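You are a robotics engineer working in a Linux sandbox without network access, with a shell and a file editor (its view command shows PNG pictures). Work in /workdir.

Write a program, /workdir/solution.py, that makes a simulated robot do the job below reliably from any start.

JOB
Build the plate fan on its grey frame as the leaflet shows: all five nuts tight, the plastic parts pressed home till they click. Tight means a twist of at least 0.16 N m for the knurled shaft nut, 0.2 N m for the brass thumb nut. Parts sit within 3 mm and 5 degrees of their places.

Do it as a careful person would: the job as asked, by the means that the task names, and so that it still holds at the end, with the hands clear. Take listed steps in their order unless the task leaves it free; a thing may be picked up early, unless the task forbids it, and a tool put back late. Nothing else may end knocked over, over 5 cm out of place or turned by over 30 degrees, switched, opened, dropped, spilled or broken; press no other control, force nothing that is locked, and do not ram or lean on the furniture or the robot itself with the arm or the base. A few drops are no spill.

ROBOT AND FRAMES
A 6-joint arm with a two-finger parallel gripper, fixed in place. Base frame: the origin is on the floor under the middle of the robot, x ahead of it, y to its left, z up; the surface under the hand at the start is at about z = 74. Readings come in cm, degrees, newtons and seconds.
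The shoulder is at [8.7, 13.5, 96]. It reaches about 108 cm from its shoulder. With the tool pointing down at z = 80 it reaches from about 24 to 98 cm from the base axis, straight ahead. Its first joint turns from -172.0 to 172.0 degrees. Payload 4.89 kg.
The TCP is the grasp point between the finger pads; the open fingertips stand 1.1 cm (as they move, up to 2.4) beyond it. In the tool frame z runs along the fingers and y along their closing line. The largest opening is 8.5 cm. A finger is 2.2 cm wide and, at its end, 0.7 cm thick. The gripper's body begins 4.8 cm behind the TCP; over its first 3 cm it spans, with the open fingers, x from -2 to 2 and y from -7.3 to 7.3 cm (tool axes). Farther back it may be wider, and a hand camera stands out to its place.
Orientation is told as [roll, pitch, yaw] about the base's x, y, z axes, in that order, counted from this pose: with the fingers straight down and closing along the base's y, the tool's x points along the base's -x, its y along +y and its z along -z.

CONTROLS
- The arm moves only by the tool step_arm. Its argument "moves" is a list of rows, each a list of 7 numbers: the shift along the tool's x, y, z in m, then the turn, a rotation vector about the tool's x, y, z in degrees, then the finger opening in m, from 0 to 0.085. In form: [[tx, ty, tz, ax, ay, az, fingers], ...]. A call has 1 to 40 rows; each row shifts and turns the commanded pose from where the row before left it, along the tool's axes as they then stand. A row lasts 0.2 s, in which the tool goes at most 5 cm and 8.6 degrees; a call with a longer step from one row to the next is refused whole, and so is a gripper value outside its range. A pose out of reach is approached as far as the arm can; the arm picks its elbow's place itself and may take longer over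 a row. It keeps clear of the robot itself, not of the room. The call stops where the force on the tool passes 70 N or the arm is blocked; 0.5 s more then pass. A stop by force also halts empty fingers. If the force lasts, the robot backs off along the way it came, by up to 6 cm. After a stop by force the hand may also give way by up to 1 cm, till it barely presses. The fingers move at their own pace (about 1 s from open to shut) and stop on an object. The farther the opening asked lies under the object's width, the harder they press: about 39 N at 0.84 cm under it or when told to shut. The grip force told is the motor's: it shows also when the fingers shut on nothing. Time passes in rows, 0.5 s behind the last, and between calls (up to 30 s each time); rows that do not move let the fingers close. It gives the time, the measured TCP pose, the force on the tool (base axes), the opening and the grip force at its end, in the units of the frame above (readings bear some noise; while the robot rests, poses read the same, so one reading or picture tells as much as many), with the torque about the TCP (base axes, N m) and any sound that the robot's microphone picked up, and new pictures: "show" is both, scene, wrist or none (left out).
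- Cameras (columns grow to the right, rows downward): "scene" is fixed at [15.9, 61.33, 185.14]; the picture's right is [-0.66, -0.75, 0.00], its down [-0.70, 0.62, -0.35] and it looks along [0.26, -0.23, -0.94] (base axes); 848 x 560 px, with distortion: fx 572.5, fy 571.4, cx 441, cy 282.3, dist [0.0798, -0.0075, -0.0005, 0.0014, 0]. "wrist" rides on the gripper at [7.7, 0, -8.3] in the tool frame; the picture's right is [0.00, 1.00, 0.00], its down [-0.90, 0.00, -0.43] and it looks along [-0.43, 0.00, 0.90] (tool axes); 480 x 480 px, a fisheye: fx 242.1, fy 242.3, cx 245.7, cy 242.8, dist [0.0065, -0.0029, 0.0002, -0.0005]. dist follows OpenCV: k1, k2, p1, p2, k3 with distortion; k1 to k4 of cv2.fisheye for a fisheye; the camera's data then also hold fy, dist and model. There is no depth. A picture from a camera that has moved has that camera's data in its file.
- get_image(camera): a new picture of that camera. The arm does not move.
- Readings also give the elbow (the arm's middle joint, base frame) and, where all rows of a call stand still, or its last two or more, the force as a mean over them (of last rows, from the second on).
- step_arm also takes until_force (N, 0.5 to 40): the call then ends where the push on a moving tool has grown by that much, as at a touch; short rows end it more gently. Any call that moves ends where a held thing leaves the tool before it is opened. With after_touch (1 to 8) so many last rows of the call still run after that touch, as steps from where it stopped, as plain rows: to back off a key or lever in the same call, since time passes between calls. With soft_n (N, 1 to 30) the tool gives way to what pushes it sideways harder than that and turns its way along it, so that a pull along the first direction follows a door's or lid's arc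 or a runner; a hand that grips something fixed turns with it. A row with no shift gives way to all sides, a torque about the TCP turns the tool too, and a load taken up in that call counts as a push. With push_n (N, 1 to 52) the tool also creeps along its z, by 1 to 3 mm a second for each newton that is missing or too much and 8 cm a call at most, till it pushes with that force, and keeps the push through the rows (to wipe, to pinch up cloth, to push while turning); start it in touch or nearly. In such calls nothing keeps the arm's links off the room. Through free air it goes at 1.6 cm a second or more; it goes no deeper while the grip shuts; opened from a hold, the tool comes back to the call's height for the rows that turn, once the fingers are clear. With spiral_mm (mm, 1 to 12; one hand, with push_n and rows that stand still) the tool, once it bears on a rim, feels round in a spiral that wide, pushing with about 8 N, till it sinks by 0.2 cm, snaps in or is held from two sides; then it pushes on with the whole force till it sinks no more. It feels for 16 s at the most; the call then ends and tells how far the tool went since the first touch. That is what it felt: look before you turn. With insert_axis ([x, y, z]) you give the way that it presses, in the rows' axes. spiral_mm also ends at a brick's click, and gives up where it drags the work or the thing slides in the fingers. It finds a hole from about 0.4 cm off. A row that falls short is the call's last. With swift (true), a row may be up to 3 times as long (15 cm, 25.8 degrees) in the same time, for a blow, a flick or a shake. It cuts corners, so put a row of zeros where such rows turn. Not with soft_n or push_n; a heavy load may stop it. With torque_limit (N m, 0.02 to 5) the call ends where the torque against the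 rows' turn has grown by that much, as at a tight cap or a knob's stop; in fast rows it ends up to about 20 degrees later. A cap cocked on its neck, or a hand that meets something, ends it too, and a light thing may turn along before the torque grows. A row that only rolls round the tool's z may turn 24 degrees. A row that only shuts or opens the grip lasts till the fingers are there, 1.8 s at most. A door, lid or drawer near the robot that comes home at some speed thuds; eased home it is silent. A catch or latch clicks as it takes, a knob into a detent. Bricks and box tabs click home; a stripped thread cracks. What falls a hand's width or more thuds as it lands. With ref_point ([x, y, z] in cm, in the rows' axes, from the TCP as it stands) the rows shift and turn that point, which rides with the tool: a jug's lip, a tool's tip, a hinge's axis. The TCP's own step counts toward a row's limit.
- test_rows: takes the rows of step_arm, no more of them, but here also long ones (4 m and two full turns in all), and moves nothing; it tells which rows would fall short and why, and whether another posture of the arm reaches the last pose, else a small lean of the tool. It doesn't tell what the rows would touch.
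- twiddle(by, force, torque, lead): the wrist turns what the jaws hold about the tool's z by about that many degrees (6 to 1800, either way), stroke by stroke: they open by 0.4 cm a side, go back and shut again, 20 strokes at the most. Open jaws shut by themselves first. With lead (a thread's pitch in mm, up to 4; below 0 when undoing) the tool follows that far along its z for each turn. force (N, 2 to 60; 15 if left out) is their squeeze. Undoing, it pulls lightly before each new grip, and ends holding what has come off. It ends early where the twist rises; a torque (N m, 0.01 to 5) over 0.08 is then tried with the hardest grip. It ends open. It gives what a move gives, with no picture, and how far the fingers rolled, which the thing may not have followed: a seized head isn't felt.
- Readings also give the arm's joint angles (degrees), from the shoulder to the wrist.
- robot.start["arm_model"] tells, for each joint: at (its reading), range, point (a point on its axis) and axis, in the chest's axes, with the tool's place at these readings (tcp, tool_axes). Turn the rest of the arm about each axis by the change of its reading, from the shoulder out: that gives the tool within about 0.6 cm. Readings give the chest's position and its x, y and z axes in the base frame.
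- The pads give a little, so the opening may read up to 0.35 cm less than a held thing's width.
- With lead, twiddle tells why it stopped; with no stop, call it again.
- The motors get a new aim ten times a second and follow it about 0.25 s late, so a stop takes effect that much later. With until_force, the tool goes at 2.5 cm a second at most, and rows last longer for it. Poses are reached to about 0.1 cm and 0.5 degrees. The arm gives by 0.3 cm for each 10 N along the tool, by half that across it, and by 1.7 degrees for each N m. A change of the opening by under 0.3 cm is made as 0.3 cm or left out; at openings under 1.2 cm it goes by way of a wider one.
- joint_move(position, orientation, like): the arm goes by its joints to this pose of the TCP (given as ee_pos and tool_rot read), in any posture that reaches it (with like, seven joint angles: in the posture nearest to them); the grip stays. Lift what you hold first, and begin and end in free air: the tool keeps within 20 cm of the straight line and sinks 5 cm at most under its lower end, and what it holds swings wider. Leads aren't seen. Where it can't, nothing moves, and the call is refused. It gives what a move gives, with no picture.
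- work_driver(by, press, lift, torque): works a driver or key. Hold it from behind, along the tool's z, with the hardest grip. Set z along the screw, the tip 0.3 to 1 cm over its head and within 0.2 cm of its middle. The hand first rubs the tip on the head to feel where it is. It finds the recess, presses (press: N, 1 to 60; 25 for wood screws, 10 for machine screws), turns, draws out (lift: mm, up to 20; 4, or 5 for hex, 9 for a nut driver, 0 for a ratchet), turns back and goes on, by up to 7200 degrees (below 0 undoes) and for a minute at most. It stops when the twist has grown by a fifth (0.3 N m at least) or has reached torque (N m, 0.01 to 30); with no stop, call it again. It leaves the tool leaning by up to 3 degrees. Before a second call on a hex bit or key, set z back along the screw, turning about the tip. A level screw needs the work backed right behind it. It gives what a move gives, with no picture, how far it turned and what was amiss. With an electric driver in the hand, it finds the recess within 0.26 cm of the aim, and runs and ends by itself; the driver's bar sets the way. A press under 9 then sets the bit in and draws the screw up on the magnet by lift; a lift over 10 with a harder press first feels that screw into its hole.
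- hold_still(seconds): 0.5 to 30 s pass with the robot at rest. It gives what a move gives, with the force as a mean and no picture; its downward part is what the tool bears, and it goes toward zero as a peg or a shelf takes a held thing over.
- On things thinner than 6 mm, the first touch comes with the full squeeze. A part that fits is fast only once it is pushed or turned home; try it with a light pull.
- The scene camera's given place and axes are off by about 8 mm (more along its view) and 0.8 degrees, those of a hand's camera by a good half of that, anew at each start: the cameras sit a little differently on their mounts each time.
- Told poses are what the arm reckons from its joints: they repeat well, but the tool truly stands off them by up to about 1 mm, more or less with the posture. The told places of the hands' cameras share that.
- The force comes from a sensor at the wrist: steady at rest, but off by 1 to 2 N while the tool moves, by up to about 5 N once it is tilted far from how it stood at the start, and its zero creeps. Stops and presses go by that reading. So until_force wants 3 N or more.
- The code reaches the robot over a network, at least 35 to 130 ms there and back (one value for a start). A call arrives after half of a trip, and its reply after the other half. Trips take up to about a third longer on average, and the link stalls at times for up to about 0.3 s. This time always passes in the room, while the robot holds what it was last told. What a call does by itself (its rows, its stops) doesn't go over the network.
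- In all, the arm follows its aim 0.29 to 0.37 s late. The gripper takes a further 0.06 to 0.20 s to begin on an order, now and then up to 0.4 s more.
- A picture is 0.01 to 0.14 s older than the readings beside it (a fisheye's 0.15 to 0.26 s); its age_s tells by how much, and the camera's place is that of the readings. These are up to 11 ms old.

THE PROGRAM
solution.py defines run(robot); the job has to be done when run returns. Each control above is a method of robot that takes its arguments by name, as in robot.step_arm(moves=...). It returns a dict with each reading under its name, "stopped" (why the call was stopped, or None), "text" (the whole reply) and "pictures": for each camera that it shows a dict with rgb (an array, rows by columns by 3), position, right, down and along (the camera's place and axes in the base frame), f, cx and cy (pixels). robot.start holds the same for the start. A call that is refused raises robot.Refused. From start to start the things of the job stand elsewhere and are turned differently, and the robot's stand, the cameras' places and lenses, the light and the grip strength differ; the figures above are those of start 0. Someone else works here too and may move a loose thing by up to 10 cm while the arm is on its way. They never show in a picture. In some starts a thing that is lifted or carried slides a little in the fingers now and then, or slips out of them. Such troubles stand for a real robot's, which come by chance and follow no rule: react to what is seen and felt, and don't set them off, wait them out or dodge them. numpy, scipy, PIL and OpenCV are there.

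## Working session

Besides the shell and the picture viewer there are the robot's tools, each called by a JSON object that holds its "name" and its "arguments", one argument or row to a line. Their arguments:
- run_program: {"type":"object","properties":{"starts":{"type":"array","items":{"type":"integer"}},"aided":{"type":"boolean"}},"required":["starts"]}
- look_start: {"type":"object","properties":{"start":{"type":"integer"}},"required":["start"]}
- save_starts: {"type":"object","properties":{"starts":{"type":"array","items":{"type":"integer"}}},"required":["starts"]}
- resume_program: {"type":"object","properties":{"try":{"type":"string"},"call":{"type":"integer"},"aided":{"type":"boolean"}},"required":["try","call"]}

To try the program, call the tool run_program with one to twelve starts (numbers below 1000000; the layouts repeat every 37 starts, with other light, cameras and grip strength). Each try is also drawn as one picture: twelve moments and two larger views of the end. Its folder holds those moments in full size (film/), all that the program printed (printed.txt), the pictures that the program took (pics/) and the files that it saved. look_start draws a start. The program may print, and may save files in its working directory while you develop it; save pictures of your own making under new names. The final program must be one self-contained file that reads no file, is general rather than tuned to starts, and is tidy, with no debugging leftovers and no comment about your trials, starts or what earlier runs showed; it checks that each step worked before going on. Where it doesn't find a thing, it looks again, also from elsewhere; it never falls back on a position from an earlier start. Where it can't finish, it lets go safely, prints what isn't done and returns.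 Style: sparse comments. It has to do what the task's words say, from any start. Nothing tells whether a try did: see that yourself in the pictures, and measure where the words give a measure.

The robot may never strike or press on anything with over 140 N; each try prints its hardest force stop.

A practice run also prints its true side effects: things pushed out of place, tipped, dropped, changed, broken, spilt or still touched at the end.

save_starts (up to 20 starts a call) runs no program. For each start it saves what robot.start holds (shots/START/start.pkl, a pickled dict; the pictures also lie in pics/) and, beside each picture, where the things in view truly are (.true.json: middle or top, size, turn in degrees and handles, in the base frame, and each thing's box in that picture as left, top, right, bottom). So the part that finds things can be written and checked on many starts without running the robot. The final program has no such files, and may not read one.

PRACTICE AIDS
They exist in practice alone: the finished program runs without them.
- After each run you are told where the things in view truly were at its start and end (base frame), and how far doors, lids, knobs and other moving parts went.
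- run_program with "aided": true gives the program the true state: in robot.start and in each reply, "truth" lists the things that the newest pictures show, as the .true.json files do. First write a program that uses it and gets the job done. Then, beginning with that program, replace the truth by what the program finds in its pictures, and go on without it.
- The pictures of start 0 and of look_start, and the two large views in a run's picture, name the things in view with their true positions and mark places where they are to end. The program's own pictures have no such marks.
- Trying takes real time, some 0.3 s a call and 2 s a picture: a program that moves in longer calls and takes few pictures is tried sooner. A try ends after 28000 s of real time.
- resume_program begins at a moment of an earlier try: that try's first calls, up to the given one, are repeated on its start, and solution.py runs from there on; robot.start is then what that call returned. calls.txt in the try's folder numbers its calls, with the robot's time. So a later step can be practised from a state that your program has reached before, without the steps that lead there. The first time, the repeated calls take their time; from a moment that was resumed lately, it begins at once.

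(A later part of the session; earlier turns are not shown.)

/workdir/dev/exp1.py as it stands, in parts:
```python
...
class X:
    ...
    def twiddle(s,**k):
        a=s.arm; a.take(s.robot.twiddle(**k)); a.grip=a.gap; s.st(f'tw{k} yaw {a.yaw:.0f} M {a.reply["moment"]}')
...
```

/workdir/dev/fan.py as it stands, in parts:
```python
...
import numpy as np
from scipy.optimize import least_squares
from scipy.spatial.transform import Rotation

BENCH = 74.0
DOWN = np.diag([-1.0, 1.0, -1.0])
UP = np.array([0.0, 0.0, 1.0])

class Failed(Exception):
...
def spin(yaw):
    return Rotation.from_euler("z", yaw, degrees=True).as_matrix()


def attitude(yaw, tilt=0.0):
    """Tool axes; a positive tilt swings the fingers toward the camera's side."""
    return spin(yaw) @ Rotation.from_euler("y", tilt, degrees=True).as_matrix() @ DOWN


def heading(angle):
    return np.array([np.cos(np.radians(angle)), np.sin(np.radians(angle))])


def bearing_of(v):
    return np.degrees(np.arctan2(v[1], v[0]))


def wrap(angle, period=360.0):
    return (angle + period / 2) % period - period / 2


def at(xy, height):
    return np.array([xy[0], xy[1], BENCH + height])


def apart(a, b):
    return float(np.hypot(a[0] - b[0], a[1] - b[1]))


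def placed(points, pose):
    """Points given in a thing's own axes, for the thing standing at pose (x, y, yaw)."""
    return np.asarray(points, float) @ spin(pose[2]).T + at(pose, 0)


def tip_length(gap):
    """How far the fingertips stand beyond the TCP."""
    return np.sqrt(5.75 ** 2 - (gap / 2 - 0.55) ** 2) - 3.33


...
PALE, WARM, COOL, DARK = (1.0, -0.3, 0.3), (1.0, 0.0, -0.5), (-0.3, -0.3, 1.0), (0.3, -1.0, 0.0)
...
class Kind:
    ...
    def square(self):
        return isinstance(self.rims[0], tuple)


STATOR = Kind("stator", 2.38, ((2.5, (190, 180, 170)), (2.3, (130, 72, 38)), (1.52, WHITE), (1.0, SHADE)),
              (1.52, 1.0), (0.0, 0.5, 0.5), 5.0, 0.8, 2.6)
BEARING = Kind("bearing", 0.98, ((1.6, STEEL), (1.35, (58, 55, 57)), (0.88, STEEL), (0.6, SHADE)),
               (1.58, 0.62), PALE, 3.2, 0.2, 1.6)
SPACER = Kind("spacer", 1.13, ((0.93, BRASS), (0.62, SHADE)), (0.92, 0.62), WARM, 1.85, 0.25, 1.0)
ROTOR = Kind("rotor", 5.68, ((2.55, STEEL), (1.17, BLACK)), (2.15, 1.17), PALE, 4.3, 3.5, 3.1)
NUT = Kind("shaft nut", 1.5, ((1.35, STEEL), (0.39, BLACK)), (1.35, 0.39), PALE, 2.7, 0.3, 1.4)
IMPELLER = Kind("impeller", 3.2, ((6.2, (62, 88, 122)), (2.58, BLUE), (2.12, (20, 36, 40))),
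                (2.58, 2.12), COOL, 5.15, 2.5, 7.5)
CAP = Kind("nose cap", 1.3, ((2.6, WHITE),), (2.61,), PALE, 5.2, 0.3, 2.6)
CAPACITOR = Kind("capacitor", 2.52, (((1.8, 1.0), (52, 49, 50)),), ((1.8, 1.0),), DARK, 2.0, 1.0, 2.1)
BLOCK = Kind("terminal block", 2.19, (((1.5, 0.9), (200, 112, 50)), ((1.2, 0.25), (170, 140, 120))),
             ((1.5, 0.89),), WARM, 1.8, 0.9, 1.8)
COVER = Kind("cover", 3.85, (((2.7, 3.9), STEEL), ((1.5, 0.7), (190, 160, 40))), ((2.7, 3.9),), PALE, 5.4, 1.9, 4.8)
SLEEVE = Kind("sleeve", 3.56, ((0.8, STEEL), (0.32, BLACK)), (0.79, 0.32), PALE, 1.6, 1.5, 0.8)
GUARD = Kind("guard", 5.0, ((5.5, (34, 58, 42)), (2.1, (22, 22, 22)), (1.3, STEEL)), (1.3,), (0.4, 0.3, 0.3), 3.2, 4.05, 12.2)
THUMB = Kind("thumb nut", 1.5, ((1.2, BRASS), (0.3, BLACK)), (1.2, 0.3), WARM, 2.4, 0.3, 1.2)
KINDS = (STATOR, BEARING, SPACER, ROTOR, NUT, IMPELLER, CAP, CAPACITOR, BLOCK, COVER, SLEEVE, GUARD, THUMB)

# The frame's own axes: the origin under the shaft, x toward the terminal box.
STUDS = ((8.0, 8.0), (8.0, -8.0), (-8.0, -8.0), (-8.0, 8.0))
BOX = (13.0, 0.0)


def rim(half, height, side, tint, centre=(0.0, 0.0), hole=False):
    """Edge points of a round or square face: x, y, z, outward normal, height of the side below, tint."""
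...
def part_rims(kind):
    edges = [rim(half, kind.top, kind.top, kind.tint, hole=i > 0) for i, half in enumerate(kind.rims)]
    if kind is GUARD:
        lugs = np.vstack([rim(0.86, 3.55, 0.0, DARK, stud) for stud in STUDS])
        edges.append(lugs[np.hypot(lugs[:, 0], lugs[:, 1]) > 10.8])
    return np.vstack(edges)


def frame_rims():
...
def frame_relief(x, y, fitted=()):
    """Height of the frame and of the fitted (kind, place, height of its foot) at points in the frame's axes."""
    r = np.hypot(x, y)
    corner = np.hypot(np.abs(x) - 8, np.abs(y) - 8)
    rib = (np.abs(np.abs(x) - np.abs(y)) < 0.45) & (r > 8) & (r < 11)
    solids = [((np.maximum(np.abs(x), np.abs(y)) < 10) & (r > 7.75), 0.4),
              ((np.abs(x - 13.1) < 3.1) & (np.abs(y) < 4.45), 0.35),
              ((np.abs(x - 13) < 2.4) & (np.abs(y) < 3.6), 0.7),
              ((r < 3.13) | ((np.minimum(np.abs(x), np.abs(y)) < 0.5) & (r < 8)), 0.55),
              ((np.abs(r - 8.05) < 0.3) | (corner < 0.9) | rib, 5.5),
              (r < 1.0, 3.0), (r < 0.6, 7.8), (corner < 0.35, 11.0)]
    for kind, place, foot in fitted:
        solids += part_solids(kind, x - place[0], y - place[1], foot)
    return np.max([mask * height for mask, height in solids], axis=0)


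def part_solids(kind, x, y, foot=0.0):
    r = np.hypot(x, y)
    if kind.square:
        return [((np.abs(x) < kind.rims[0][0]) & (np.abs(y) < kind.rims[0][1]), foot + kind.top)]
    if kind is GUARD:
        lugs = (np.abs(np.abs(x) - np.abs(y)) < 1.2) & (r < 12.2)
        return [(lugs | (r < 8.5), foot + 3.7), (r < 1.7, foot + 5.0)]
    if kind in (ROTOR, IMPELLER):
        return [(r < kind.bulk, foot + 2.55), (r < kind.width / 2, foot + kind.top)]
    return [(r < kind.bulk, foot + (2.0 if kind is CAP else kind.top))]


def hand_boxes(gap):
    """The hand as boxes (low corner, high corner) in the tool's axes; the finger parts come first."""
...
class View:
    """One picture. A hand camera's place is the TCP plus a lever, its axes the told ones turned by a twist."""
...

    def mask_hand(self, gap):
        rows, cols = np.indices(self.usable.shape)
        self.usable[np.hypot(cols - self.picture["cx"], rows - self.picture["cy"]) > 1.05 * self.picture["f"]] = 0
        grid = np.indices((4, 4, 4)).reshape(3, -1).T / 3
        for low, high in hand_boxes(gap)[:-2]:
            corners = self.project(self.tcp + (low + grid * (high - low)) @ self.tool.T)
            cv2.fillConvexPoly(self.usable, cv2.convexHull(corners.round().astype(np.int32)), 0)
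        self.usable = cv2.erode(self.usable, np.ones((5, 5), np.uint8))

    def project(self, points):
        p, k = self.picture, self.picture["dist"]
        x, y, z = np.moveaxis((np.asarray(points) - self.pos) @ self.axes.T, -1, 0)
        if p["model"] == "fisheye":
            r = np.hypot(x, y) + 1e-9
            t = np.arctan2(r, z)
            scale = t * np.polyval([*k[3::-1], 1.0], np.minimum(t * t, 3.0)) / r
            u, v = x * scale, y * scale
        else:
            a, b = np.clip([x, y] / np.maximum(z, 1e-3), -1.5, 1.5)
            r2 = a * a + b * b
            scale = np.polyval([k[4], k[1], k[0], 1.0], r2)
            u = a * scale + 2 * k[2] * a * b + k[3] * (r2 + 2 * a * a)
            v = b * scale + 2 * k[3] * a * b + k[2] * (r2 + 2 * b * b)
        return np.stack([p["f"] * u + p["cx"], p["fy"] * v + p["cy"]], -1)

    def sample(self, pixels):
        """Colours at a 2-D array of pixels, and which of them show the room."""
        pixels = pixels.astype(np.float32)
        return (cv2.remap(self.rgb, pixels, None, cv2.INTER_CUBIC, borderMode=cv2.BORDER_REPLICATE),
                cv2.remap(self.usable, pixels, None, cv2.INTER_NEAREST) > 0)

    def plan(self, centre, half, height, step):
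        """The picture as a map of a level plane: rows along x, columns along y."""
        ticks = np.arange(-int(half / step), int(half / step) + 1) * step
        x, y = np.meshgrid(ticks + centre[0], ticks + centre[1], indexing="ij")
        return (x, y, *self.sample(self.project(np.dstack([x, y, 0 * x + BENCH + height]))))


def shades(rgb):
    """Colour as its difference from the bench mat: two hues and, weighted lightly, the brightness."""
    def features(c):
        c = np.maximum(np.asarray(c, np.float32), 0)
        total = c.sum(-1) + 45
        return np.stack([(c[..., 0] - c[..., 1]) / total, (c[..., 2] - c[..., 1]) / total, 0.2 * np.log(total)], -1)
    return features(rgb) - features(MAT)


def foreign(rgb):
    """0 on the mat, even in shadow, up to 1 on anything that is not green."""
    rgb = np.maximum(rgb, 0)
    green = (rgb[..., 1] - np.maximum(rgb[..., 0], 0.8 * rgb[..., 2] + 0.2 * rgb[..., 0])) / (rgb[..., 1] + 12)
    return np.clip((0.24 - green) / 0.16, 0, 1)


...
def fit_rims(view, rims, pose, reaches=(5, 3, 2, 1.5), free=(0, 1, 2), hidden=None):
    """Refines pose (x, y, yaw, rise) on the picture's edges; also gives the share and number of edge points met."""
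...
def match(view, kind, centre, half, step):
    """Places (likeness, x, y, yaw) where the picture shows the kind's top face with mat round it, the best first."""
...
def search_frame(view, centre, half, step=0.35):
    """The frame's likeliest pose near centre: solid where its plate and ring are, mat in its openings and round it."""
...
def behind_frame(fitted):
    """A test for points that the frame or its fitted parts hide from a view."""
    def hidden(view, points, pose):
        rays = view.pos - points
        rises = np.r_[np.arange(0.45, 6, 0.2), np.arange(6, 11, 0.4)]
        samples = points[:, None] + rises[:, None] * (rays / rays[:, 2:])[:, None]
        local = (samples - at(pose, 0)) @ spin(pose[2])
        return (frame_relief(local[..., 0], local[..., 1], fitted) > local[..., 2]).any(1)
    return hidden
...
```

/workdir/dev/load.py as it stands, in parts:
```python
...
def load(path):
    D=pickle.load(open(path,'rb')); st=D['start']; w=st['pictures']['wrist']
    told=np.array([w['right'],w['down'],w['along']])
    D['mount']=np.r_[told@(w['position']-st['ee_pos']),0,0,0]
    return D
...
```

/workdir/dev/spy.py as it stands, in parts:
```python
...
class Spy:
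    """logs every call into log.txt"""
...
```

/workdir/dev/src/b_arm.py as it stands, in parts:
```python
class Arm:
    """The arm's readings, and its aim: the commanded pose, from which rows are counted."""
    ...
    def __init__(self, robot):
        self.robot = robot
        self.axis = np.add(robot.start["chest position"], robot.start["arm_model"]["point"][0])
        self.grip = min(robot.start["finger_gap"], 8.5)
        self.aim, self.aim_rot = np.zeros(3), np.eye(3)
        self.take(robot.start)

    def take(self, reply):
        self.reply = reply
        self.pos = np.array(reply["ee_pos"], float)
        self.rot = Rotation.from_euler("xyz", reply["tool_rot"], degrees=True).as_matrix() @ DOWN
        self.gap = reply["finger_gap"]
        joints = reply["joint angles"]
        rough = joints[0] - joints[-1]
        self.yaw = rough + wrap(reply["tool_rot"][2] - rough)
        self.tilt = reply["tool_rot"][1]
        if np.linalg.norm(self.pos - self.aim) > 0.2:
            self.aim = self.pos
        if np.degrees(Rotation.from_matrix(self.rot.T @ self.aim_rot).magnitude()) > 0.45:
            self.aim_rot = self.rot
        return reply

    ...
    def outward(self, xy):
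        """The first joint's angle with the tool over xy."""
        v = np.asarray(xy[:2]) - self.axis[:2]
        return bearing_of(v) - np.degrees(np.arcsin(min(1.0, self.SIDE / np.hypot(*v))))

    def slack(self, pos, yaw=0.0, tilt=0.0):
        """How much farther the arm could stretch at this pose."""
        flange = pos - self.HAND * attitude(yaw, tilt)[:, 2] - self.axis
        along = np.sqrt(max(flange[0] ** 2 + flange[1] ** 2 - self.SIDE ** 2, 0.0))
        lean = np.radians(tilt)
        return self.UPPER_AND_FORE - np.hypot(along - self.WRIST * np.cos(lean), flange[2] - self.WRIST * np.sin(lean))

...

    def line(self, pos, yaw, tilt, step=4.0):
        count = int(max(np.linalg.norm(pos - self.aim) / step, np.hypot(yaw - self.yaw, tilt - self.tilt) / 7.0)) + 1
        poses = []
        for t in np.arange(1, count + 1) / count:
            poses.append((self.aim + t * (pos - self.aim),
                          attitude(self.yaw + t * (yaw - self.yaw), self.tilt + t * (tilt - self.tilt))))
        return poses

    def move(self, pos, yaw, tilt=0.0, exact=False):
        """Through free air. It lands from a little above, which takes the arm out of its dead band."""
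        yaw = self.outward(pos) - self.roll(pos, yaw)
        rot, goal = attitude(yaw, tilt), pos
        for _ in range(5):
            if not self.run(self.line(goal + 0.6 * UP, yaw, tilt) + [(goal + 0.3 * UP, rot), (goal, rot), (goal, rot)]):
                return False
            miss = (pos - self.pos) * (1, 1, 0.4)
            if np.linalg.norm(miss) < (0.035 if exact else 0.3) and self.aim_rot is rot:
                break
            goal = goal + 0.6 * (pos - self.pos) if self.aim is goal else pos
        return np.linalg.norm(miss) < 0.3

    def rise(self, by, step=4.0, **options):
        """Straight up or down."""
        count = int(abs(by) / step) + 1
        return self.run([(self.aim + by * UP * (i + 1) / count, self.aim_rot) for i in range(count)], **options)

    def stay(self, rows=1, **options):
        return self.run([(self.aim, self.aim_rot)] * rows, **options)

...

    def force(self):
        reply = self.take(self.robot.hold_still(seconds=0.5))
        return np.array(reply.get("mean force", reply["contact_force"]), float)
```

```bash
cd /workdir/dev; python3 - <<'E'
s=open('src/a_head.py').read()
s=s.replace("from scipy.optimize","from scipy.ndimage import binary_fill_holes, distance_transform_edt\nfrom scipy.optimize")
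s=s.replace("BENCH = 74.0\n","BENCH = 74.0\nSAFE = 13.0           # the frame and the parts all stand lower than this\n")
open('src/a_head.py','w').write(s)

s=open('src/a_models.py').read()
s=s.replace("(0.0, 0.5, 0.5), 5.0, 0.8, 2.6)","(0.0, 0.5, 0.5), 5.1, 1.0, 2.6)")
s=s.replace("(2.15, 1.17), PALE, 4.3, 3.5, 3.1)","(2.1, 1.17), PALE, 4.15, 3.5, 3.1)")
s=s.replace("(0.4, 0.3, 0.3), 3.2, 4.05, 12.2)","(0.4, 0.3, 0.3), 3.6, 4.05, 12.2)")
s=s.replace("KINDS = (STATOR, BEARING, SPACER, ROTOR, NUT, IMPELLER, CAP, CAPACITOR, BLOCK, COVER, SLEEVE, GUARD, THUMB)\n","")
s=s.replace("""STUDS = ((8.0, 8.0), (8.0, -8.0), (-8.0, -8.0), (-8.0, 8.0))
BOX = (13.0, 0.0)
""",'''SHAFT, BOX = (0.0, 0.0), (13.0, 0.0)
STUDS = ((8.0, 8.0), (-8.0, -8.0), (8.0, -8.0), (-8.0, 8.0))


@dataclass(frozen=True)
class Step:
    kind: Kind
    place: tuple
    clear: float          # heights of the part's foot: just over what it goes onto,
    snug: float           # where the close fit begins,
    rest: float           # where it comes to rest,
    home: float           # and when it is pressed or screwed home
    pressed: bool = False
    pitch: float = 0.0    # mm
    twist: float = 0.0    # N m


LEAFLET = (
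    Step(STATOR, SHAFT, 7.8, 3.2, 0.6, 0.6),
    Step(BEARING, SHAFT, 7.8, 6.4, 3.2, 3.2),
    Step(SPACER, SHAFT, 7.8, 6.4, 4.2, 4.2),
    Step(BEARING, SHAFT, 7.8, 6.4, 5.4, 5.4),
    Step(ROTOR, SHAFT, 7.8, 4.2, 0.95, 0.95),
    Step(NUT, SHAFT, 7.8, 7.8, 7.2, 6.45, pitch=1.25, twist=0.23),
    Step(IMPELLER, SHAFT, 8.0, 6.7, 3.65, 3.45, pressed=True),
    Step(CAP, SHAFT, 8.0, 8.0, 6.87, 6.7, pressed=True),
    Step(BLOCK, (13.0, -1.8), 1.5, 1.5, 1.0, 0.85, pressed=True),
    Step(CAPACITOR, (13.0, 1.8), 3.2, 1.5, 1.0, 0.85, pressed=True),
    Step(COVER, BOX, 3.6, 3.6, 0.55, 0.42, pressed=True),
    *(Step(SLEEVE, stud, 11.0, 11.0, 5.6, 5.6) for stud in STUDS),
    Step(GUARD, SHAFT, 7.8, 7.8, 6.0, 6.0),
    *(Step(THUMB, stud, 11.0, 11.0, 10.2, 9.55, pitch=1.0, twist=0.29) for stud in STUDS))
''')
s=s.replace('''"""Height of the frame and of the fitted (kind, place, height of its foot) at points in the frame's axes."""''','''"""Height of the frame, with the parts of the fitted steps, at points in the frame's axes."""''')
s=s.replace("""    for kind, place, foot in fitted:
        solids += part_solids(kind, x - place[0], y - place[1], foot)""","""    for step in fitted:
        solids += part_solids(step.kind, x - step.place[0], y - step.place[1], step.home)""")
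s=s.replace("(r < 1.0, 3.0)","(r < 1.0, 3.2)")
s=s.replace("foot + (2.0 if kind is CAP else kind.top))]","foot + kind.height)]")
s=s.replace("""        return isinstance(self.rims[0], tuple)
""","""        return isinstance(self.rims[0], tuple)

    @property
    def height(self):
        return 2.0 if self is CAP else self.top

    @property
    def period(self):
        \"\"\"The turn after which it fits again; 0 for a round part.\"\"\"
        return 180 if self.square else 90 if self is GUARD else 0
""")
s+='''
def local(points, pose):
    """Points of the room in the axes of a thing that stands at pose."""
    return (points - at(pose, 0)) @ spin(pose[2])


def lattice(centre, half, step):
    """A square of points on the bench: rows along x, columns along y."""
    ticks = np.arange(-int(half / step), int(half / step) + 1) * step
    x, y = np.meshgrid(ticks + centre[0], ticks + centre[1], indexing="ij")
    return np.dstack([x, y, 0 * x + BENCH])


'''
open('src/a_models.py','w').write(s)

s=open('src/b_arm.py').read()
a=s.index("    def line("); b=s.index("    def move(")
s=s[:a]+'''    def line(self, pos, yaw, tilt):
        """Poses along a straight line, with the last joint turning evenly."""
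        for count in range(1, 400):
            t = np.linspace(0, 1, count + 1)
            places = self.aim + t[:, None] * (pos - self.aim)
            swing = np.array([self.outward(place) for place in places])
            yaws = swing + (1 - t) * (self.yaw - swing[0]) + t * (yaw - swing[-1])
            tilts = self.tilt + t * (tilt - self.tilt)
            if np.linalg.norm(places[1] - places[0]) < 3.5 and np.hypot(np.diff(yaws), np.diff(tilts)).max() < 7:
                break
        return [(places[i], attitude(yaws[i], tilts[i])) for i in range(1, count + 1)]

'''+s[b:]
s=s.replace("        self.aim, self.aim_rot = np.zeros(3), np.eye(3)\n","        self.aim, self.aim_rot = np.zeros(3), np.eye(3)\n        self.heard = \"\"\n")
s=s.replace("        self.reply = reply\n","        self.reply = reply\n        self.heard += str(reply.get(\"heard\", \"\"))\n")
s=s.replace("""        along = np.sqrt(max(flange[0] ** 2 + flange[1] ** 2 - self.SIDE ** 2, 0.0))
        lean = np.radians(tilt)
        return self.UPPER_AND_FORE - np.hypot(along - self.WRIST * np.cos(lean), flange[2] - self.WRIST * np.sin(lean))""",
"""        along = np.sqrt(np.maximum(flange[..., 0] ** 2 + flange[..., 1] ** 2 - self.SIDE ** 2, 0.0))
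        cos, sin = heading(tilt)
        return self.UPPER_AND_FORE - np.hypot(along - self.WRIST * cos, flange[..., 2] - self.WRIST * sin)""")
a=s.index("    def force(")
s=s[:a].rstrip()+"\n\n\n"
open('src/b_arm.py','w').write(s)

s=open('src/c_view.py').read()
a=s.index("    def mask_hand("); b=s.index("    def project(")
s=s[:a]+'''    def mask_hand(self, gap):
        rows, cols = np.indices(self.usable.shape)
        self.usable[np.hypot(cols - self.picture["cx"], rows - self.picture["cy"]) > 1.05 * self.picture["f"]] = 0
        for box in hand_points(gap)[:-2]:
            self.usable[self.region(self.tcp + box @ self.tool.T)] = 0
        self.usable = cv2.erode(self.usable, np.ones((5, 5), np.uint8))

    def region(self, points, margin=0):
        """The pixels that a convex thing with these points covers."""
        mask = np.zeros_like(self.usable)
        cv2.fillConvexPoly(mask, cv2.convexHull(self.project(points).round().astype(np.int32)), 1)
        return cv2.dilate(mask, np.ones((2 * margin + 1,) * 2, np.uint8)) > 0

    def outlines(self):
        soft = cv2.GaussianBlur(np.sqrt(np.maximum(self.rgb, 0) + 4), (0, 0), 0.9)
        return np.tanh(np.sqrt((cv2.Sobel(soft, -1, 1, 0) ** 2 + cv2.Sobel(soft, -1, 0, 1) ** 2).sum(2)) / 6)

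'''+s[b:]
a=s.index("        ticks = np.arange(-int(half / step)"); b=s.index("def shades(")
s=s[:a]+'''        points = lattice(centre, half, step) + height * UP
        return (points[..., 0], points[..., 1], *self.sample(self.project(points)))


'''+s[b:]
s=s.replace("""        local = (samples - at(pose, 0)) @ spin(pose[2])
        return (frame_relief(local[..., 0], local[..., 1], fitted) > local[..., 2]).any(1)""","""        x, y, z = np.moveaxis(local(samples, pose), -1, 0)
        return (frame_relief(x, y, fitted) > z).any(1)""")
s+='''
def guard_turn(view, centre):
    """The guard's yaw, from the four arms that stand out of its rim."""
    yaws = np.arange(0.0, 90.0, 0.5)
    angles = (yaws[:, None] + (45, 135, 225, 315)).ravel()
    spots = np.multiply.outer(np.linspace(9.0, 10.7, 6), np.c_[heading(angles).T, 0 * angles]) + at(centre, 3.55)
    rgb, seen = view.sample(view.project(spots))
    dark = ((foreign(rgb) - 0.3) * seen).reshape(6, -1, 4).sum((0, 2))
    return yaws[np.convolve(np.r_[dark[-4:], dark, dark[:4]], np.ones(9), "valid").argmax()]


def fit_part(view, kind, pose, reaches=(3, 2, 1.5)):
    pose, share, _ = fit_rims(view, part_rims(kind), pose, reaches, (0, 1, 2) if kind.period else (0, 1))
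    return pose[:3], share


@dataclass(eq=False)
class Find:
    kind: Kind
    pose: tuple
    likeness: float
    rival: float = 0.0    # by how much another kind fits that place better

    @property
    def rank(self):
        return self.likeness - 2 * self.rival

    @property
    def sure(self):
        return self.likeness > 0.72 and not self.rival


def identify(view, kinds, centre, half, step):
    finds = [Find(kind, pose, likeness) for kind in kinds for likeness, *pose in match(view, kind, centre, half, step)]
    for find in finds:
        find.rival = max(other.likeness - find.likeness for other in finds
                         if apart(other.pose, find.pose) < min(max(other.kind.bulk, find.kind.bulk), 8.5))
    return [find for find in finds if find.rank > 0.55]


class Ground:
    """Where a view shows the mat, and the bench: the mat with the things that lie on it."""
    STEP = 0.3

    def __init__(self, view, centre, half):
        x, y, rgb, seen = view.plan(centre, half, 0.0, self.STEP)
        self.eye, self.corner = view.pos, np.array([x[0, 0], y[0, 0]])
        self.mat = (foreign(cv2.blur(rgb, (2, 2))) < 0.5) & seen
        self.bench = binary_fill_holes(self.mat)

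    def islands(self):
        _, _, stats, middles = cv2.connectedComponentsWithStats(np.uint8(self.bench & ~self.mat))
        area = stats[1:, cv2.CC_STAT_AREA] * self.STEP ** 2
        return list(self.corner + self.STEP * middles[1:, ::-1][(area > 0.9) & (area < 400)])

    def behind(self, layer, points):
        """Whether the layer (mat or bench) is seen through each point, so that nothing else stands there."""
        drop = np.maximum(self.eye[2] - points[..., 2:], 1e-3)
        feet = self.eye[:2] + (points[..., :2] - self.eye[:2]) * (self.eye[2] - BENCH) / drop
        cells = np.clip((feet - self.corner) / self.STEP + 1.5, 0, len(layer) + 1).astype(int)
        return np.pad(layer, 1)[cells[..., 0], cells[..., 1]]


class Hold:
    """A part in the fingers, and how it looked there when they had shut."""

    def __init__(self, kind, pose, arm, view):
        self.kind, self.source = kind, pose
        self.foot = arm.rot.T @ (at(pose, 0) - arm.pos) * (1, 0, 1)
        turn = pose[2] - arm.yaw
        self.turn = 90 * round(turn / 90) if kind.square else turn if kind is GUARD else 0.0
        face = rim(kind.rims[0] if kind.square else kind.width / 2, kind.top, 0.0, PALE)[:, :3]
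        self.pixels = np.nonzero(view.region(placed(face, pose), 3) & (view.usable > 0))
        self.looks = view.outlines()[self.pixels]
        body = rim(kind.rims[0] if kind.square else kind.bulk, 0.0, 0.0, PALE)[:, :3]
        self.hides = view.region(placed(np.vstack([body, body + kind.height * UP]), pose), 6)

    def slide(self, view):
        """By how many pixels it has slid along the pads; infinite if it no longer looks the same."""
        rows, cols = self.pixels
        outlines, shifts = view.outlines(), np.arange(-40, 41)
        alike = [np.corrcoef(self.looks, outlines[rows + shift, cols])[0, 1] for shift in shifts]
        return abs(shifts[np.argmax(alike)]) if max(alike) > 0.42 else np.inf


'''
open('src/c_view.py','w').write(s)
s=open('src/a_models.py').read()
s=s.replace("def local(points, pose):",'''def hand_points(gap):
    grid = np.indices((4, 4, 4)).reshape(3, -1).T / 3
    return np.array([low + grid * (high - low) for low, high in hand_boxes(gap)])


def local(points, pose):''')
open('src/a_models.py','w').write(s)
E
cat > src/d_site.py <<'E'
class Site:
    """What is known of the bench, and the moves by which the hand looks at it."""

    def __init__(self, robot):
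        self.robot, self.arm = robot, Arm(robot)
        wrist = robot.start["pictures"]["wrist"]
        lever = np.subtract(wrist["position"], self.arm.pos)
        self.camera = self.arm.rot.T @ lever
        self.mount = np.r_[np.array([wrist["right"], wrist["down"], wrist["along"]]) @ lever, 0.0, 0.0, 0.0]
        self.frame = self.hold = None
        self.fitted, self.loose, self.grounds = [], [], []

    @property
    def hang(self):
        """How far the fingertips or the held part reach below the TCP."""
        return 3.0 if self.hold is None else -(self.arm.rot @ self.hold.foot)[2]

    def in_reach(self, points, spare=1.5):
        return self.arm.slack(np.asarray(points) * (1, 1, 0) + (BENCH + SAFE + 5) * UP) > spare

    def lift(self):
        if self.arm.height < SAFE + self.hang - 0.2:
            self.arm.rise(SAFE + self.hang - self.arm.height, 1.5)

    def travel(self, pos, yaw, tilt=0.0, exact=False):
        """Up, across and, feeling for anything in the way, down."""
        self.lift()
        above = at(pos, max(SAFE + self.hang, pos[2] - BENCH))
        if not self.arm.move(above, yaw, tilt):
            return False
        if above[2] > pos[2] + 0.7 and not self.arm.rise(pos[2] + 0.6 - self.arm.aim[2], 0.5, until_force=6):
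            return False
        return self.arm.move(pos, yaw, tilt, exact) if exact or above[2] > pos[2] else True

    def picture(self):
        view = View(self.robot.get_image(camera="wrist")["pictures"]["wrist"], self.arm, self.mount)
        if self.hold is not None:
            view.usable[self.hold.hides] = 0
        return view

    def scene(self):
        return View(self.robot.get_image(camera="scene")["pictures"]["scene"])

    def look(self, xy, height, yaw=None):
        """A picture with the camera over xy, or as near to that as the arm reaches."""
        arm, out = self.arm, self.arm.outward(xy)
        for yaw, tilt in ((out, 0), (out + 155, 0), (out + 155, 25)) if yaw is None else ((yaw, 0),):
            pos = at(xy, height) - attitude(yaw, tilt) @ self.camera
            pos[2] = max(pos[2], BENCH + SAFE + self.hang)
            if arm.slack(pos, yaw, tilt) > 1.5:
                break
        away = np.r_[heading(bearing_of(pos - arm.axis)), 0.0]
        while arm.slack(pos, yaw, tilt) < 1.5:
            pos -= away
        while apart(pos, arm.axis) < 25:
            pos += away
        self.travel(pos, arm.outward(pos) - np.clip(arm.roll(pos, yaw), -165, 165), tilt)
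        return self.picture()

    def find_frame(self):
        arm = self.arm
        for swing in (None, -20, 50, 10, -50):
            if swing is not None:
                self.travel(at(arm.axis[:2] + 40 * heading(swing), 32), swing)
            scene = self.scene()
            middle = scene.pos + scene.axes[2] * (BENCH - scene.pos[2]) / scene.axes[2][2]
            score, pose = search_frame(scene, middle if self.frame is None else self.frame, 50, 0.5)
            if score > 0.4:
                view = self.look(pose, 34)
                score, pose = search_frame(view, pose, 12, 0.3)
                if score > 0.5:
                    self.frame = np.array(pose)
                    return view
        raise Failed("the frame was not found")

    def calibrate(self):
        for _ in range(3):
            views = [self.find_frame()]
            centre, out = self.frame[:2], self.arm.outward(self.frame)
            views += [self.look(centre, 24.5, out + turn) for turn in (-135, -45, 45, 135)]
            views += [self.look(centre + 9 * heading(out + turn), 28, out) for turn in (-90, 90)]
            poses = [fit_rims(view, frame_rims(), search_frame(view, centre, 2.5, 0.25)[1], free=(0, 1, 2, 3),
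                              hidden=behind_frame(()))[0] for view in views]
            mount, frame, met = calibrate(views, poses, self.mount)
            if met > 0.78:
                self.mount, self.frame = mount, frame
                self.grounds += [Ground(view, frame, 45) for view in views]
                return
        raise Failed("the frame could not be measured")

    def fit_frame(self, view):
        return fit_rims(view, frame_rims(), self.frame, (7, 4, 2.5, 1.5), hidden=behind_frame(self.fitted))

    def measure_frame(self, place, yaw):
        """The frame lies loose, so it is measured anew for every part."""
        for _ in range(3):
            if any(step.kind is GUARD for step in self.fitted):
                xy = placed([*place, 0.0], self.frame)
                yaw = bearing_of(xy[:2] - self.frame[:2])
            else:
                xy = self.frame
            for turn in (0, 90, -90):
                pose, share, met = self.fit_frame(self.look(xy, 24.5, yaw + turn))
                if share > 0.65 and met > 70:
                    self.frame = pose[:3]
                    return
            self.find_frame()
        raise Failed("the frame could not be measured")

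    def note(self, view, centre, half, step):
        kinds = {step.kind for step in LEAFLET[len(self.fitted):]}
        finds = [find for find in identify(view, kinds, centre, half, step) if apart(find.pose, self.frame) > 10]
        self.loose += finds
        return finds

    def survey(self, spacing, height):
        """Looks from above at everything that lies on the mat, and at whatever those looks bring into sight."""
        self.grounds.append(Ground(self.scene(), self.frame, 75))
        spots = [spot for ground in self.grounds for spot in ground.islands()]
        done = []
        while True:
            spots = [spot for spot in spots if 9 < apart(spot, self.frame) < 70 and apart(spot, self.arm.axis) < 107
                     and all(apart(spot, other) > spacing for other in done)]
            if not spots:
                return
            last = max(spots, key=lambda spot: bearing_of(spot - self.arm.axis[:2]))
            done.append(np.mean([spot for spot in spots if apart(spot, last) < spacing], axis=0))
            view = self.look(done[-1], height)
            self.note(view, done[-1], spacing + 8, 0.0045 * height)
            self.grounds.append(Ground(view, done[-1], 55))
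            spots += self.grounds[-1].islands()

    def locate(self, kind):
        """The pose of a loose part of this kind, measured from straight above."""
        for spacing, height in ((16, 36), (11, 31), (8, 27), (None, None)):
            for _ in range(12):
                guesses = [find for find in self.loose if find.kind is kind]
                if not guesses:
                    break
                xy = max(guesses, key=lambda find: find.rank).pose
                view = self.look(xy, 24)
                self.loose = [find for find in self.loose if apart(find.pose, xy) > 9]
                finds = [find for find in self.note(view, xy, 13, 0.1) if apart(find.pose, xy) < 2.5]
                for find in finds:
                    if find.kind is kind and find.sure:
                        x, y, yaw = find.pose
                        pose, share = fit_part(view, kind, (x, y, guard_turn(view, (x, y)) if kind is GUARD else yaw))
                        if share > 0.35:
                            find.pose = pose
                            return pose
                self.loose = [find for find in self.loose if find.kind is not kind or find not in finds]
            if spacing:
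                self.survey(spacing, height)
        raise Failed(f"no {kind.name} was found")

    def relief(self, points, frame=True, skip=None):
        """Height of the frame and of the loose parts, but for the one at skip, over points of the bench."""
        x, y, _ = np.moveaxis(local(points, self.frame), -1, 0)
        heights = frame_relief(x, y, self.fitted) * frame
        for find in self.loose:
            if find.sure and (skip is None or apart(find.pose, skip) > 2):
                x, y, _ = np.moveaxis(local(points, find.pose), -1, 0)
                solids = [(np.hypot(x, y) < GUARD.bulk, 3.7)] if find.kind is GUARD else []
                for mask, height in solids + part_solids(find.kind, x, y):
                    heights = np.maximum(heights, mask * height)
        return heights

    def on_bench(self, points):
        return np.any([ground.behind(ground.bench, points) for ground in self.grounds], axis=0)

    def crowding(self, grasps, gap, part):
        """For each pose of the hand, how near it comes to known things and how much of it is in unseen space."""
        points = lattice(part, 16, 0.4).reshape(-1, 3)
        heights = self.relief(points, skip=part)
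        tops = (points + heights[:, None] * UP)[heights > 0]
        boxes, costs = hand_boxes(gap), []
        body = hand_points(gap + 1)[:-1].reshape(-1, 3) * (1.15, 1.1, 1)
        for pos, yaw, tilt in grasps:
            rot = attitude(yaw, tilt)
            near = ((tops - pos) @ rot)[:, None]
            outside = np.maximum(np.maximum((boxes[:, 0] - near) * (1, 1, 0), near - boxes[:, 1]), 0)
            room = np.linalg.norm(outside, axis=2).min(initial=2.0)
            costs.append(np.interp(room, (0, 0.5, 1.2, 2), (300, 40, 4, 0)) + (~self.on_bench(pos + body @ rot.T)).sum())
        return np.array(costs)

    def free_spot(self, kind, near):
        """A bare piece of the mat that the upright hand reaches."""
        points = lattice(self.frame, 60, 1.0)
        room = distance_transform_edt(self.on_bench(points) & (self.relief(points) == 0))
        usable = self.in_reach(points, 4) & (np.linalg.norm((points - self.arm.axis)[..., :2], axis=2) > 30)
        spots = points[usable & (room > kind.bulk + 1)]
        costs = np.hypot(*(spots[:, :2] - near[:2]).T) - 8 * np.minimum(room[usable & (room > kind.bulk + 1)], kind.bulk + 6)
        for _ in range(6 if len(spots) else 0):
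            spot = spots[costs.argmin()]
            ground = Ground(self.look(spot, 24 + kind.bulk), spot, kind.bulk + 4)
            patch = lattice(spot, kind.bulk + 1, 0.3).reshape(-1, 3)
            patch = patch[np.linalg.norm(patch - spot, axis=1) < kind.bulk + 1]
            if (~ground.behind(ground.mat, patch)).sum() < 2 + 0.01 * len(patch):
                return spot
            costs[np.linalg.norm(spots - spot, axis=1) < 6] += 1000
        raise Failed(f"no room was found to set the {kind.name} down")


E
cat > src/e_job.py <<'E'
class Job(Site):
    def plan_grasp(self, kind, pose, gap):
        """The least crowded pose of the hand round the part; beyond upright reach it leans outward."""
        arm, out = self.arm, self.arm.outward(pose)
        if kind.square:
            yaws = pose[2] + np.array([0, 180]) + (90 if kind.rims[0][0] < kind.rims[0][1] else 0)
        else:
            yaws = out + np.arange(-160, 161, 10)
        grasps = []
        for yaw in yaws:
            roll = abs(arm.roll(pose, yaw))
            for tilt in (0,) if self.in_reach(at(pose, 0)) else range(10, 51, 5):
                fingers = attitude(yaw, tilt)[:, 2]
                tips = at(pose, kind.tips + 1.1 * heading(tilt)[1]) + fingers * (1, 1, 0)
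                pos = tips - tip_length(kind.width) * fingers
                slack = min(arm.slack(pos, yaw, tilt), arm.slack(pos + (SAFE + 1) * UP, yaw, tilt))
                if roll < 168 and (not tilt or slack > 1.5 and (roll > 125 or kind.square)):
                    grasps.append((pos, yaw, tilt))
                    break
        if not grasps:
            raise Failed(f"the {kind.name} lies out of reach")
        effort = [abs(arm.roll(pose, yaw)) / 200 + tilt / 5 for _, yaw, tilt in grasps]
        return grasps[np.argmin(self.crowding(grasps, gap, pose) + effort)]

    def grasp(self, kind, pose):
        arm, gap = self.arm, min(8.5, kind.width + 1.6)
        pos, yaw, tilt = self.plan_grasp(kind, pose, gap)
        arm.fingers(gap)
        if not self.travel(pos + (kind.height - kind.tips + 0.8) * UP, yaw, tilt, exact=not tilt):
            return False
        seen, share = fit_part(self.picture(), kind, pose, (5, 3, 2, 1.5))
        if share < 0.25 or apart(seen, pose) > (0.5 if tilt else 0.25):
            return False
        if not arm.rise(pos[2] - arm.pos[2], 0.3, until_force=5):
            return False
        arm.fingers(kind.width - 1.5)
        if abs(arm.gap - kind.width) > 0.35:
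            arm.fingers(gap)
            return False
        self.hold = Hold(kind, pose, arm, self.picture())
        self.loose = [find for find in self.loose if apart(find.pose, pose) > 2]
        self.lift()
        return True

    def holding(self):
        return abs(self.arm.gap - self.hold.kind.width) < 0.5

    def let_go(self):
        self.arm.fingers(self.hold.kind.width + 1.0)
        self.hold = None

    def put_down(self, spot):
        arm, hold = self.arm, self.hold
        if self.holding():
            yaw = arm.outward(spot) - arm.roll(arm.pos, arm.yaw) if arm.tilt > 5 else hold.yaw
            tilt = arm.tilt if arm.tilt > 5 else 0.0
            if self.travel(at(spot, 2.5) - attitude(yaw, tilt) @ hold.foot, yaw, tilt):
                arm.rise(-3.0, 0.15, until_force=4)
        self.loose.append(Find(hold.kind, (*spot[:2], 0.0), 1.0))
        self.let_go()
        self.lift()

    def pick(self, kind):
        for _ in range(10):
            pose = self.locate(kind)
            if self.in_reach(at(pose, 0)):
                if self.grasp(kind, pose):
                    return
            else:
                spot = self.free_spot(kind, pose)
                if self.grasp(kind, pose):
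                    self.put_down(spot)
        raise Failed(f"the {kind.name} could not be picked up")

    def seat_yaw(self, step):
        period = step.kind.period or 90
        out = self.arm.outward(placed([*step.place, 0.0], self.frame))
        return out + wrap(self.frame[2] - self.hold.turn - out, period)

    def seat(self, step, foot):
        """The TCP's place and yaw that hold the part over its seat, with its foot at this height."""
        yaw = self.seat_yaw(step)
        return placed([*step.place, foot], self.frame) - attitude(yaw) @ self.hold.foot, yaw

    def lower(self, step):
        """Down until the part rests; where it hangs on an edge, the hand pushes lightly, then feels for the hole."""
        arm = self.arm
        if step.snug < step.clear - 1:
            if arm.rise(step.snug + 0.9 + self.hang - arm.height, 0.3, until_force=4):
                arm.move(*self.seat(step, step.snug + 0.3), exact=True)
        stalls = 0
        while stalls < 3 and self.holding():
            before = arm.height
            arm.rise(step.rest - 0.3 + self.hang - arm.height, 0.15, until_force=4)
            if arm.height - self.hang < step.rest + 0.2:
                arm.stay(3, push_n=5)
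                return arm.height - self.hang > step.home - 0.3 and self.holding()
            if before - arm.height < 0.1:
                stalls += 1
                if stalls == 1:
                    arm.stay(4, push_n=8)
                elif stalls == 2:
                    arm.stay(4, push_n=8, spiral_mm=2.5)
        return False

    def insert(self, step):
        arm = self.arm
        for _ in range(2):
            if not self.holding():
                return False
            if step.kind is not GUARD:
                self.measure_frame(step.place, self.seat_yaw(step))
            if not self.holding() or not self.travel(*self.seat(step, step.clear + 0.6), exact=True):
                return False
            if self.hold.slide(self.picture()) > 1:
                return False
            if self.lower(step):
                return True
            self.lift()
        return False

    def feel_top(self, step):
        """Sets the fingertips on the part's top and gives its foot's height."""
        arm, kind = self.arm, step.kind
        gap = {IMPELLER: 4.5, NUT: 1.4, THUMB: 1.2}.get(kind, 0.0)
        length = kind.height + tip_length(gap)
        arm.rise(step.rest + length + 0.6 - arm.height, 1.0)
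        arm.fingers(gap)
        arm.rise(step.home - step.rest - 1.0, 0.15, until_force=4)
        return arm.height - length

    def press(self, step):
        arm = self.arm
        self.let_go()
        self.feel_top(step)
        for force in range(8, 37, 4):
            if "snap" in arm.heard or "click" in arm.heard:
                break
            arm.stay(5, push_n=force)
        if "snap" not in arm.heard and "click" not in arm.heard:
            raise Failed(f"the {step.kind.name} did not click")

    def tighten(self, step):
        arm = self.arm
        self.hold = None
        for _ in range(7):
            reply = arm.take(self.robot.twiddle(by=1800, lead=step.pitch, torque=step.twist))
            arm.grip = arm.gap
            if "rose to the torque" in reply["text"]:
                if self.feel_top(step) < step.home + 0.25:
                    return
                break
        raise Failed(f"the {step.kind.name} did not go tight on its seat")

    def fit(self, step):
        for _ in range(8):
            if step.kind is GUARD:
                self.measure_frame(step.place, self.arm.outward(self.frame))
            self.pick(step.kind)
            self.arm.heard = ""
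            if self.insert(step):
                break
            self.put_down(self.hold.source)
        else:
            raise Failed(f"the {step.kind.name} did not go onto its seat")
        if step.pressed:
            self.press(step)
        elif step.pitch:
            self.tighten(step)
        else:
            self.let_go()
        self.lift()
        self.fitted.append(step)

    def build(self):
        if self.frame is None:
            self.calibrate()
        for step in LEAFLET[len(self.fitted):]:
            self.fit(step)

    def withdraw(self):
        if self.hold is not None:
            self.put_down(self.hold.source)
        self.lift()


def run(robot):
    job = Job(robot)
    try:
        job.build()
    except (Failed, robot.Refused) as trouble:
        left = ", ".join(step.kind.name for step in LEAFLET[len(job.fitted):])
        print(f"Stopped: {trouble}. Not fitted: {left}.")
    else:
        print("The fan is built.")
    job.withdraw()
E
sed -i 's/        self.kind, self.source = kind, pose/        self.kind, self.source, self.yaw = kind, pose, arm.yaw/' src/c_view.py
cat > trace.py <<'E'
import pickle,time,os,sys,numpy as np
import fan
from spy import Spy
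def fmt(x):
    if isinstance(x,fan.Step): return f'{x.kind.name}@{x.place}'
    if isinstance(x,fan.Kind): return x.name
    if isinstance(x,fan.View): return 'view'
    if isinstance(x,(tuple,list,np.ndarray)): return '('+' '.join(fmt(y) for y in x)+')'
    if isinstance(x,(float,np.floating)): return f'{x:.2f}'
    return str(x)
def run(robot,state=None,body=None,pics=True):
    spy=Spy(robot); t0=time.time(); ev=open('events.txt','w'); jobs=[]
    def say(*a):
        l=f'{spy.n} '+' '.join(a); ev.write(l+'\n'); ev.flush(); spy.note(l)
    def hook(cls,name,extra=None):
        fn=getattr(cls,name)
        def w(self,*a,**k):
            try: r=fn(self,*a,**k)
            except Exception as e: say(name,*map(fmt,a),'RAISED',repr(e)); raise
            say(name,*map(fmt,a),'->',fmt(r),extra(self,r) if extra else ''); return r
        setattr(cls,name,w)
    J=fan.Job
    for n in ('locate','free_spot','put_down','insert','feel_top','survey','bring_near','recover'):
        if hasattr(J,n): hook(J,n)
    hook(J,'grasp',lambda s,r:f'gap {s.arm.gap} yaw {s.arm.yaw:.0f} tilt {s.arm.tilt:.0f} '+(fmt(s.hold.foot) if s.hold else ''))
    hook(J,'lower',lambda s,r:f'foot {s.arm.height-s.hang:.2f} F {s.arm.reply["contact_force"]}')
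    hook(J,'fit_frame',lambda s,r:'d'+fmt(r[0][:3]-s.frame)); hook(fan.Hold,'slide')
    hook(J,'calibrate',lambda s,r:fmt(s.mount)+fmt(s.frame)); hook(J,'find_frame',lambda s,r:fmt(s.frame))
    hook(J,'press',lambda s,r:f'F {s.arm.reply["contact_force"]} h {s.arm.height:.2f} {s.arm.heard}'); hook(J,'tighten')
    fp=fan.fit_part
    def fit_part(view,kind,pose,*a):
        r=fp(view,kind,pose,*a); say('fit_part',kind.name,'d'+fmt(r[0]-pose),fmt(r[1])); return r
    fan.fit_part=fit_part
    pic=J.picture
    def picture(s):
        v=pic(s); tag=sys._getframe(1).f_code.co_name
        if tag=='look': tag=sys._getframe(2).f_code.co_name.strip('<>')
        if pics: pickle.dump(dict(tag=tag,cam=v.picture,ee=s.arm.pos,rot=s.arm.rot,gap=s.arm.gap,mount=s.mount,frame=s.frame,n=len(s.fitted),truth=spy.last.get('truth')),open(f'p{spy.n:04d}_{tag}.pkl','wb'))
        return v
    J.picture=picture
    fit=J.fit
    def fit2(s,step):
        fit(s,step); say('DONE',fmt(step),f'real {time.time()-t0:.0f}s cpu {time.process_time():.0f}s')
        pickle.dump(dict(mount=s.mount,frame=s.frame,n=len(s.fitted),loose=[(f.kind.name,f.pose,f.likeness,f.rival) for f in s.loose],grounds=s.grounds,camera=s.camera),open(f'state{spy.n}.pkl','wb'))
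    J.fit=fit2
    init=J.__init__
    def init2(s,r):
        if state:
            st=pickle.load(open(state,'rb')); K={q.kind.name:q.kind for q in fan.LEAFLET}
            s.robot=r; s.arm=fan.Arm(r); s.hold=None
            s.mount,s.frame,s.grounds,s.camera=st['mount'],st['frame'],st['grounds'],st['camera']; s.fitted=list(fan.LEAFLET[:st['n']]); s.loose=[fan.Find(K[a],*b) for a,*b in st['loose']]
        else: init(s,r)
    J.__init__=init2
    if body: body(J(spy),say)
    else: fan.run(spy)
    print(f'real {time.time()-t0:.0f}s')
E
mv trace.py tracer.py; sh build.sh; python3 -c "import fan"; cat > ../solution.py <<'E'
import sys
sys.path.insert(0,'/workdir/dev')
def run(robot):
    import tracer
    tracer.run(robot)
E
df -h /workdir | tail -1
```

```text
/dev/vda        252G  2.0G   80G   3% /
```

{"name": "run_program", "arguments": {
  "starts": [0,2],
  "aided": true
}}

```text
start 0: the program ran to its end; ended at 1353 s after 577 calls; force stops 0; side effects: none; picture: runs/014_start0/film.png
truly, at the start (base frame, cm): plate fan frame middle [52.4, 38.9, 79.5], turned -90.0 degrees; small stator middle [67.8, 27.6, 75.2], turned 156.0 degrees; sealed bearing middle [32.4, 67.3, 74.5], turned 96.0 degrees; sealed bearing middle [35.0, 18.6, 74.5], turned -179.0 degrees; brass spacer middle [41.5, 57.7, 74.6], turned 90.0 degrees; small rotor middle [40.8, 3.7, 76.9], turned -118.0 degrees; guard sleeve middle [35.6, 57.8, 75.8], turned 22.0 degrees; guard sleeve middle [34.1, 44.0, 75.8], turned 156.0 degrees; guard sleeve middle [31.2, 48.3, 75.8], turned 102.0 degrees; guard sleeve middle [39.3, 64.8, 75.8], turned 145.0 degrees; small wire guard middle [59.5, 66.3, 76.5], turned -1.0 degrees; knurled shaft nut middle [35.9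, 23.8, 74.8], turned 87.0 degrees; blue impeller middle [57.3, 14.1, 75.6], turned -88.0 degrees; white nose cap middle [65.0, -6.7, 75.0], turned 142.0 degrees; terminal block middle [38.1, 10.9, 75.1], turned -179.0 degrees; small capacitor middle [34.3, 30.1, 75.3], turned 166.0 degrees
truly, at the end (base frame, cm): plate fan frame middle [52.4, 38.9, 79.5], turned -90.0 degrees; small rotor middle [52.4, 42.0, 77.8], turned -91.0 degrees; guard sleeve middle [60.5, 34.0, 81.4], turned -148.0 degrees; guard sleeve middle [60.3, 50.0, 81.4], turned 93.0 degrees; guard sleeve middle [44.4, 33.9, 81.4], turned 93.0 degrees; small wire guard middle [52.4, 41.9, 82.5], turned 1.0 degrees; blue impeller middle [52.4, 41.8, 79.1], turned -89.0 degrees; white nose cap middle [52.4, 42.0, 81.7], turned 162.0 degrees; terminal cover middle [52.5, 29.0, 76.4], turned -90.0 degrees; brass thumb nut middle [34.3, 81.7, 74.8], turned 15.0 degrees; brass thumb nut middle [56.0, 83.1, 74.8], turned -113.0 degrees; brass thumb nut middle [43.4, 90.8, 74.8], turned -9.0 degrees
Stopped: the frame was not found. Not fitted: thumb nut, thumb nut, thumb nut, thumb nut.
real 1239s

start 2: the program ran to its end; ended at 522 s after 210 calls; force stops 0; side effects: none; picture: runs/014_start2/film.png
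truly, at the start (base frame, cm): plate fan frame middle [55.3, 31.4, 79.5], turned -89.0 degrees; small stator middle [40.9, 5.6, 75.2], turned 173.0 degrees; sealed bearing middle [30.1, 58.4, 74.5], turned -120.0 degrees; sealed bearing middle [37.8, 47.4, 74.5], turned -75.0 degrees; brass spacer middle [28.9, 13.5, 74.6], turned -32.0 degrees; small rotor middle [59.6, -9.6, 76.9], turned -43.0 degrees; guard sleeve middle [35.2, 34.5, 75.8], turned 177.0 degrees; guard sleeve middle [37.2, 62.0, 75.8], turned 51.0 degrees; guard sleeve middle [31.1, 35.1, 75.8], turned 31.0 degrees; guard sleeve middle [36.4, 56.5, 75.8], turned -168.0 degrees; small wire guard middle [59.9, 58.3, 76.5], turned 68.0 degrees; knurled shaft nut middle [36.9, 15.4, 74.8], turned -28.0 degrees; blue impeller middle [57.1, 7.1, 75.6], turned -92.0 degrees; white nose cap middle [48.5, -8.1, 75.0], turned 151.0 degrees; terminal block middle [37.8, 24.9, 75.1], turned 105.0 degrees; small capacitor middle [30.4, 51.2, 75.3], turned -105.0 degrees
truly, at the end (base frame, cm): plate fan frame middle [55.3, 31.4, 79.5], turned -89.0 degrees; small stator middle [55.2, 34.4, 75.8], turned 167.0 degrees; sealed bearing middle [55.2, 34.5, 77.7], turned 56.0 degrees; sealed bearing middle [37.8, 47.4, 74.5], turned -75.0 degrees; brass spacer middle [28.9, 13.5, 74.6], turned -32.0 degrees; small rotor middle [59.6, -9.6, 76.9], turned -43.0 degrees; guard sleeve middle [35.2, 34.5, 75.8], turned 177.0 degrees; guard sleeve middle [37.2, 62.0, 75.8], turned 51.0 degrees; guard sleeve middle [31.1, 35.1, 75.8], turned 31.0 degrees; guard sleeve middle [36.4, 56.5, 75.8], turned -168.0 degrees; small wire guard middle [59.9, 58.3, 76.5], turned 68.0 degrees; knurled shaft nut middle [36.9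, 15.4, 74.8], turned -28.0 degrees; blue impeller middle [57.1, 7.1, 75.6], turned -92.0 degrees; white nose cap middle [48.5, -8.1, 75.0], turned 151.0 degrees; terminal block middle [37.8, 24.9, 75.1], turned 105.0 degrees; small capacitor middle [30.4, 51.2, 75.3], turned -105.0 degrees
Stopped: the spacer could not be picked up. Not fitted: spacer, bearing, rotor, shaft nut, impeller, nose cap, terminal block, capacitor, cover, sleeve, sleeve, sleeve, sleeve, guard, thumb nut, thumb nut, thumb nut, thumb nut.
real 464s
```

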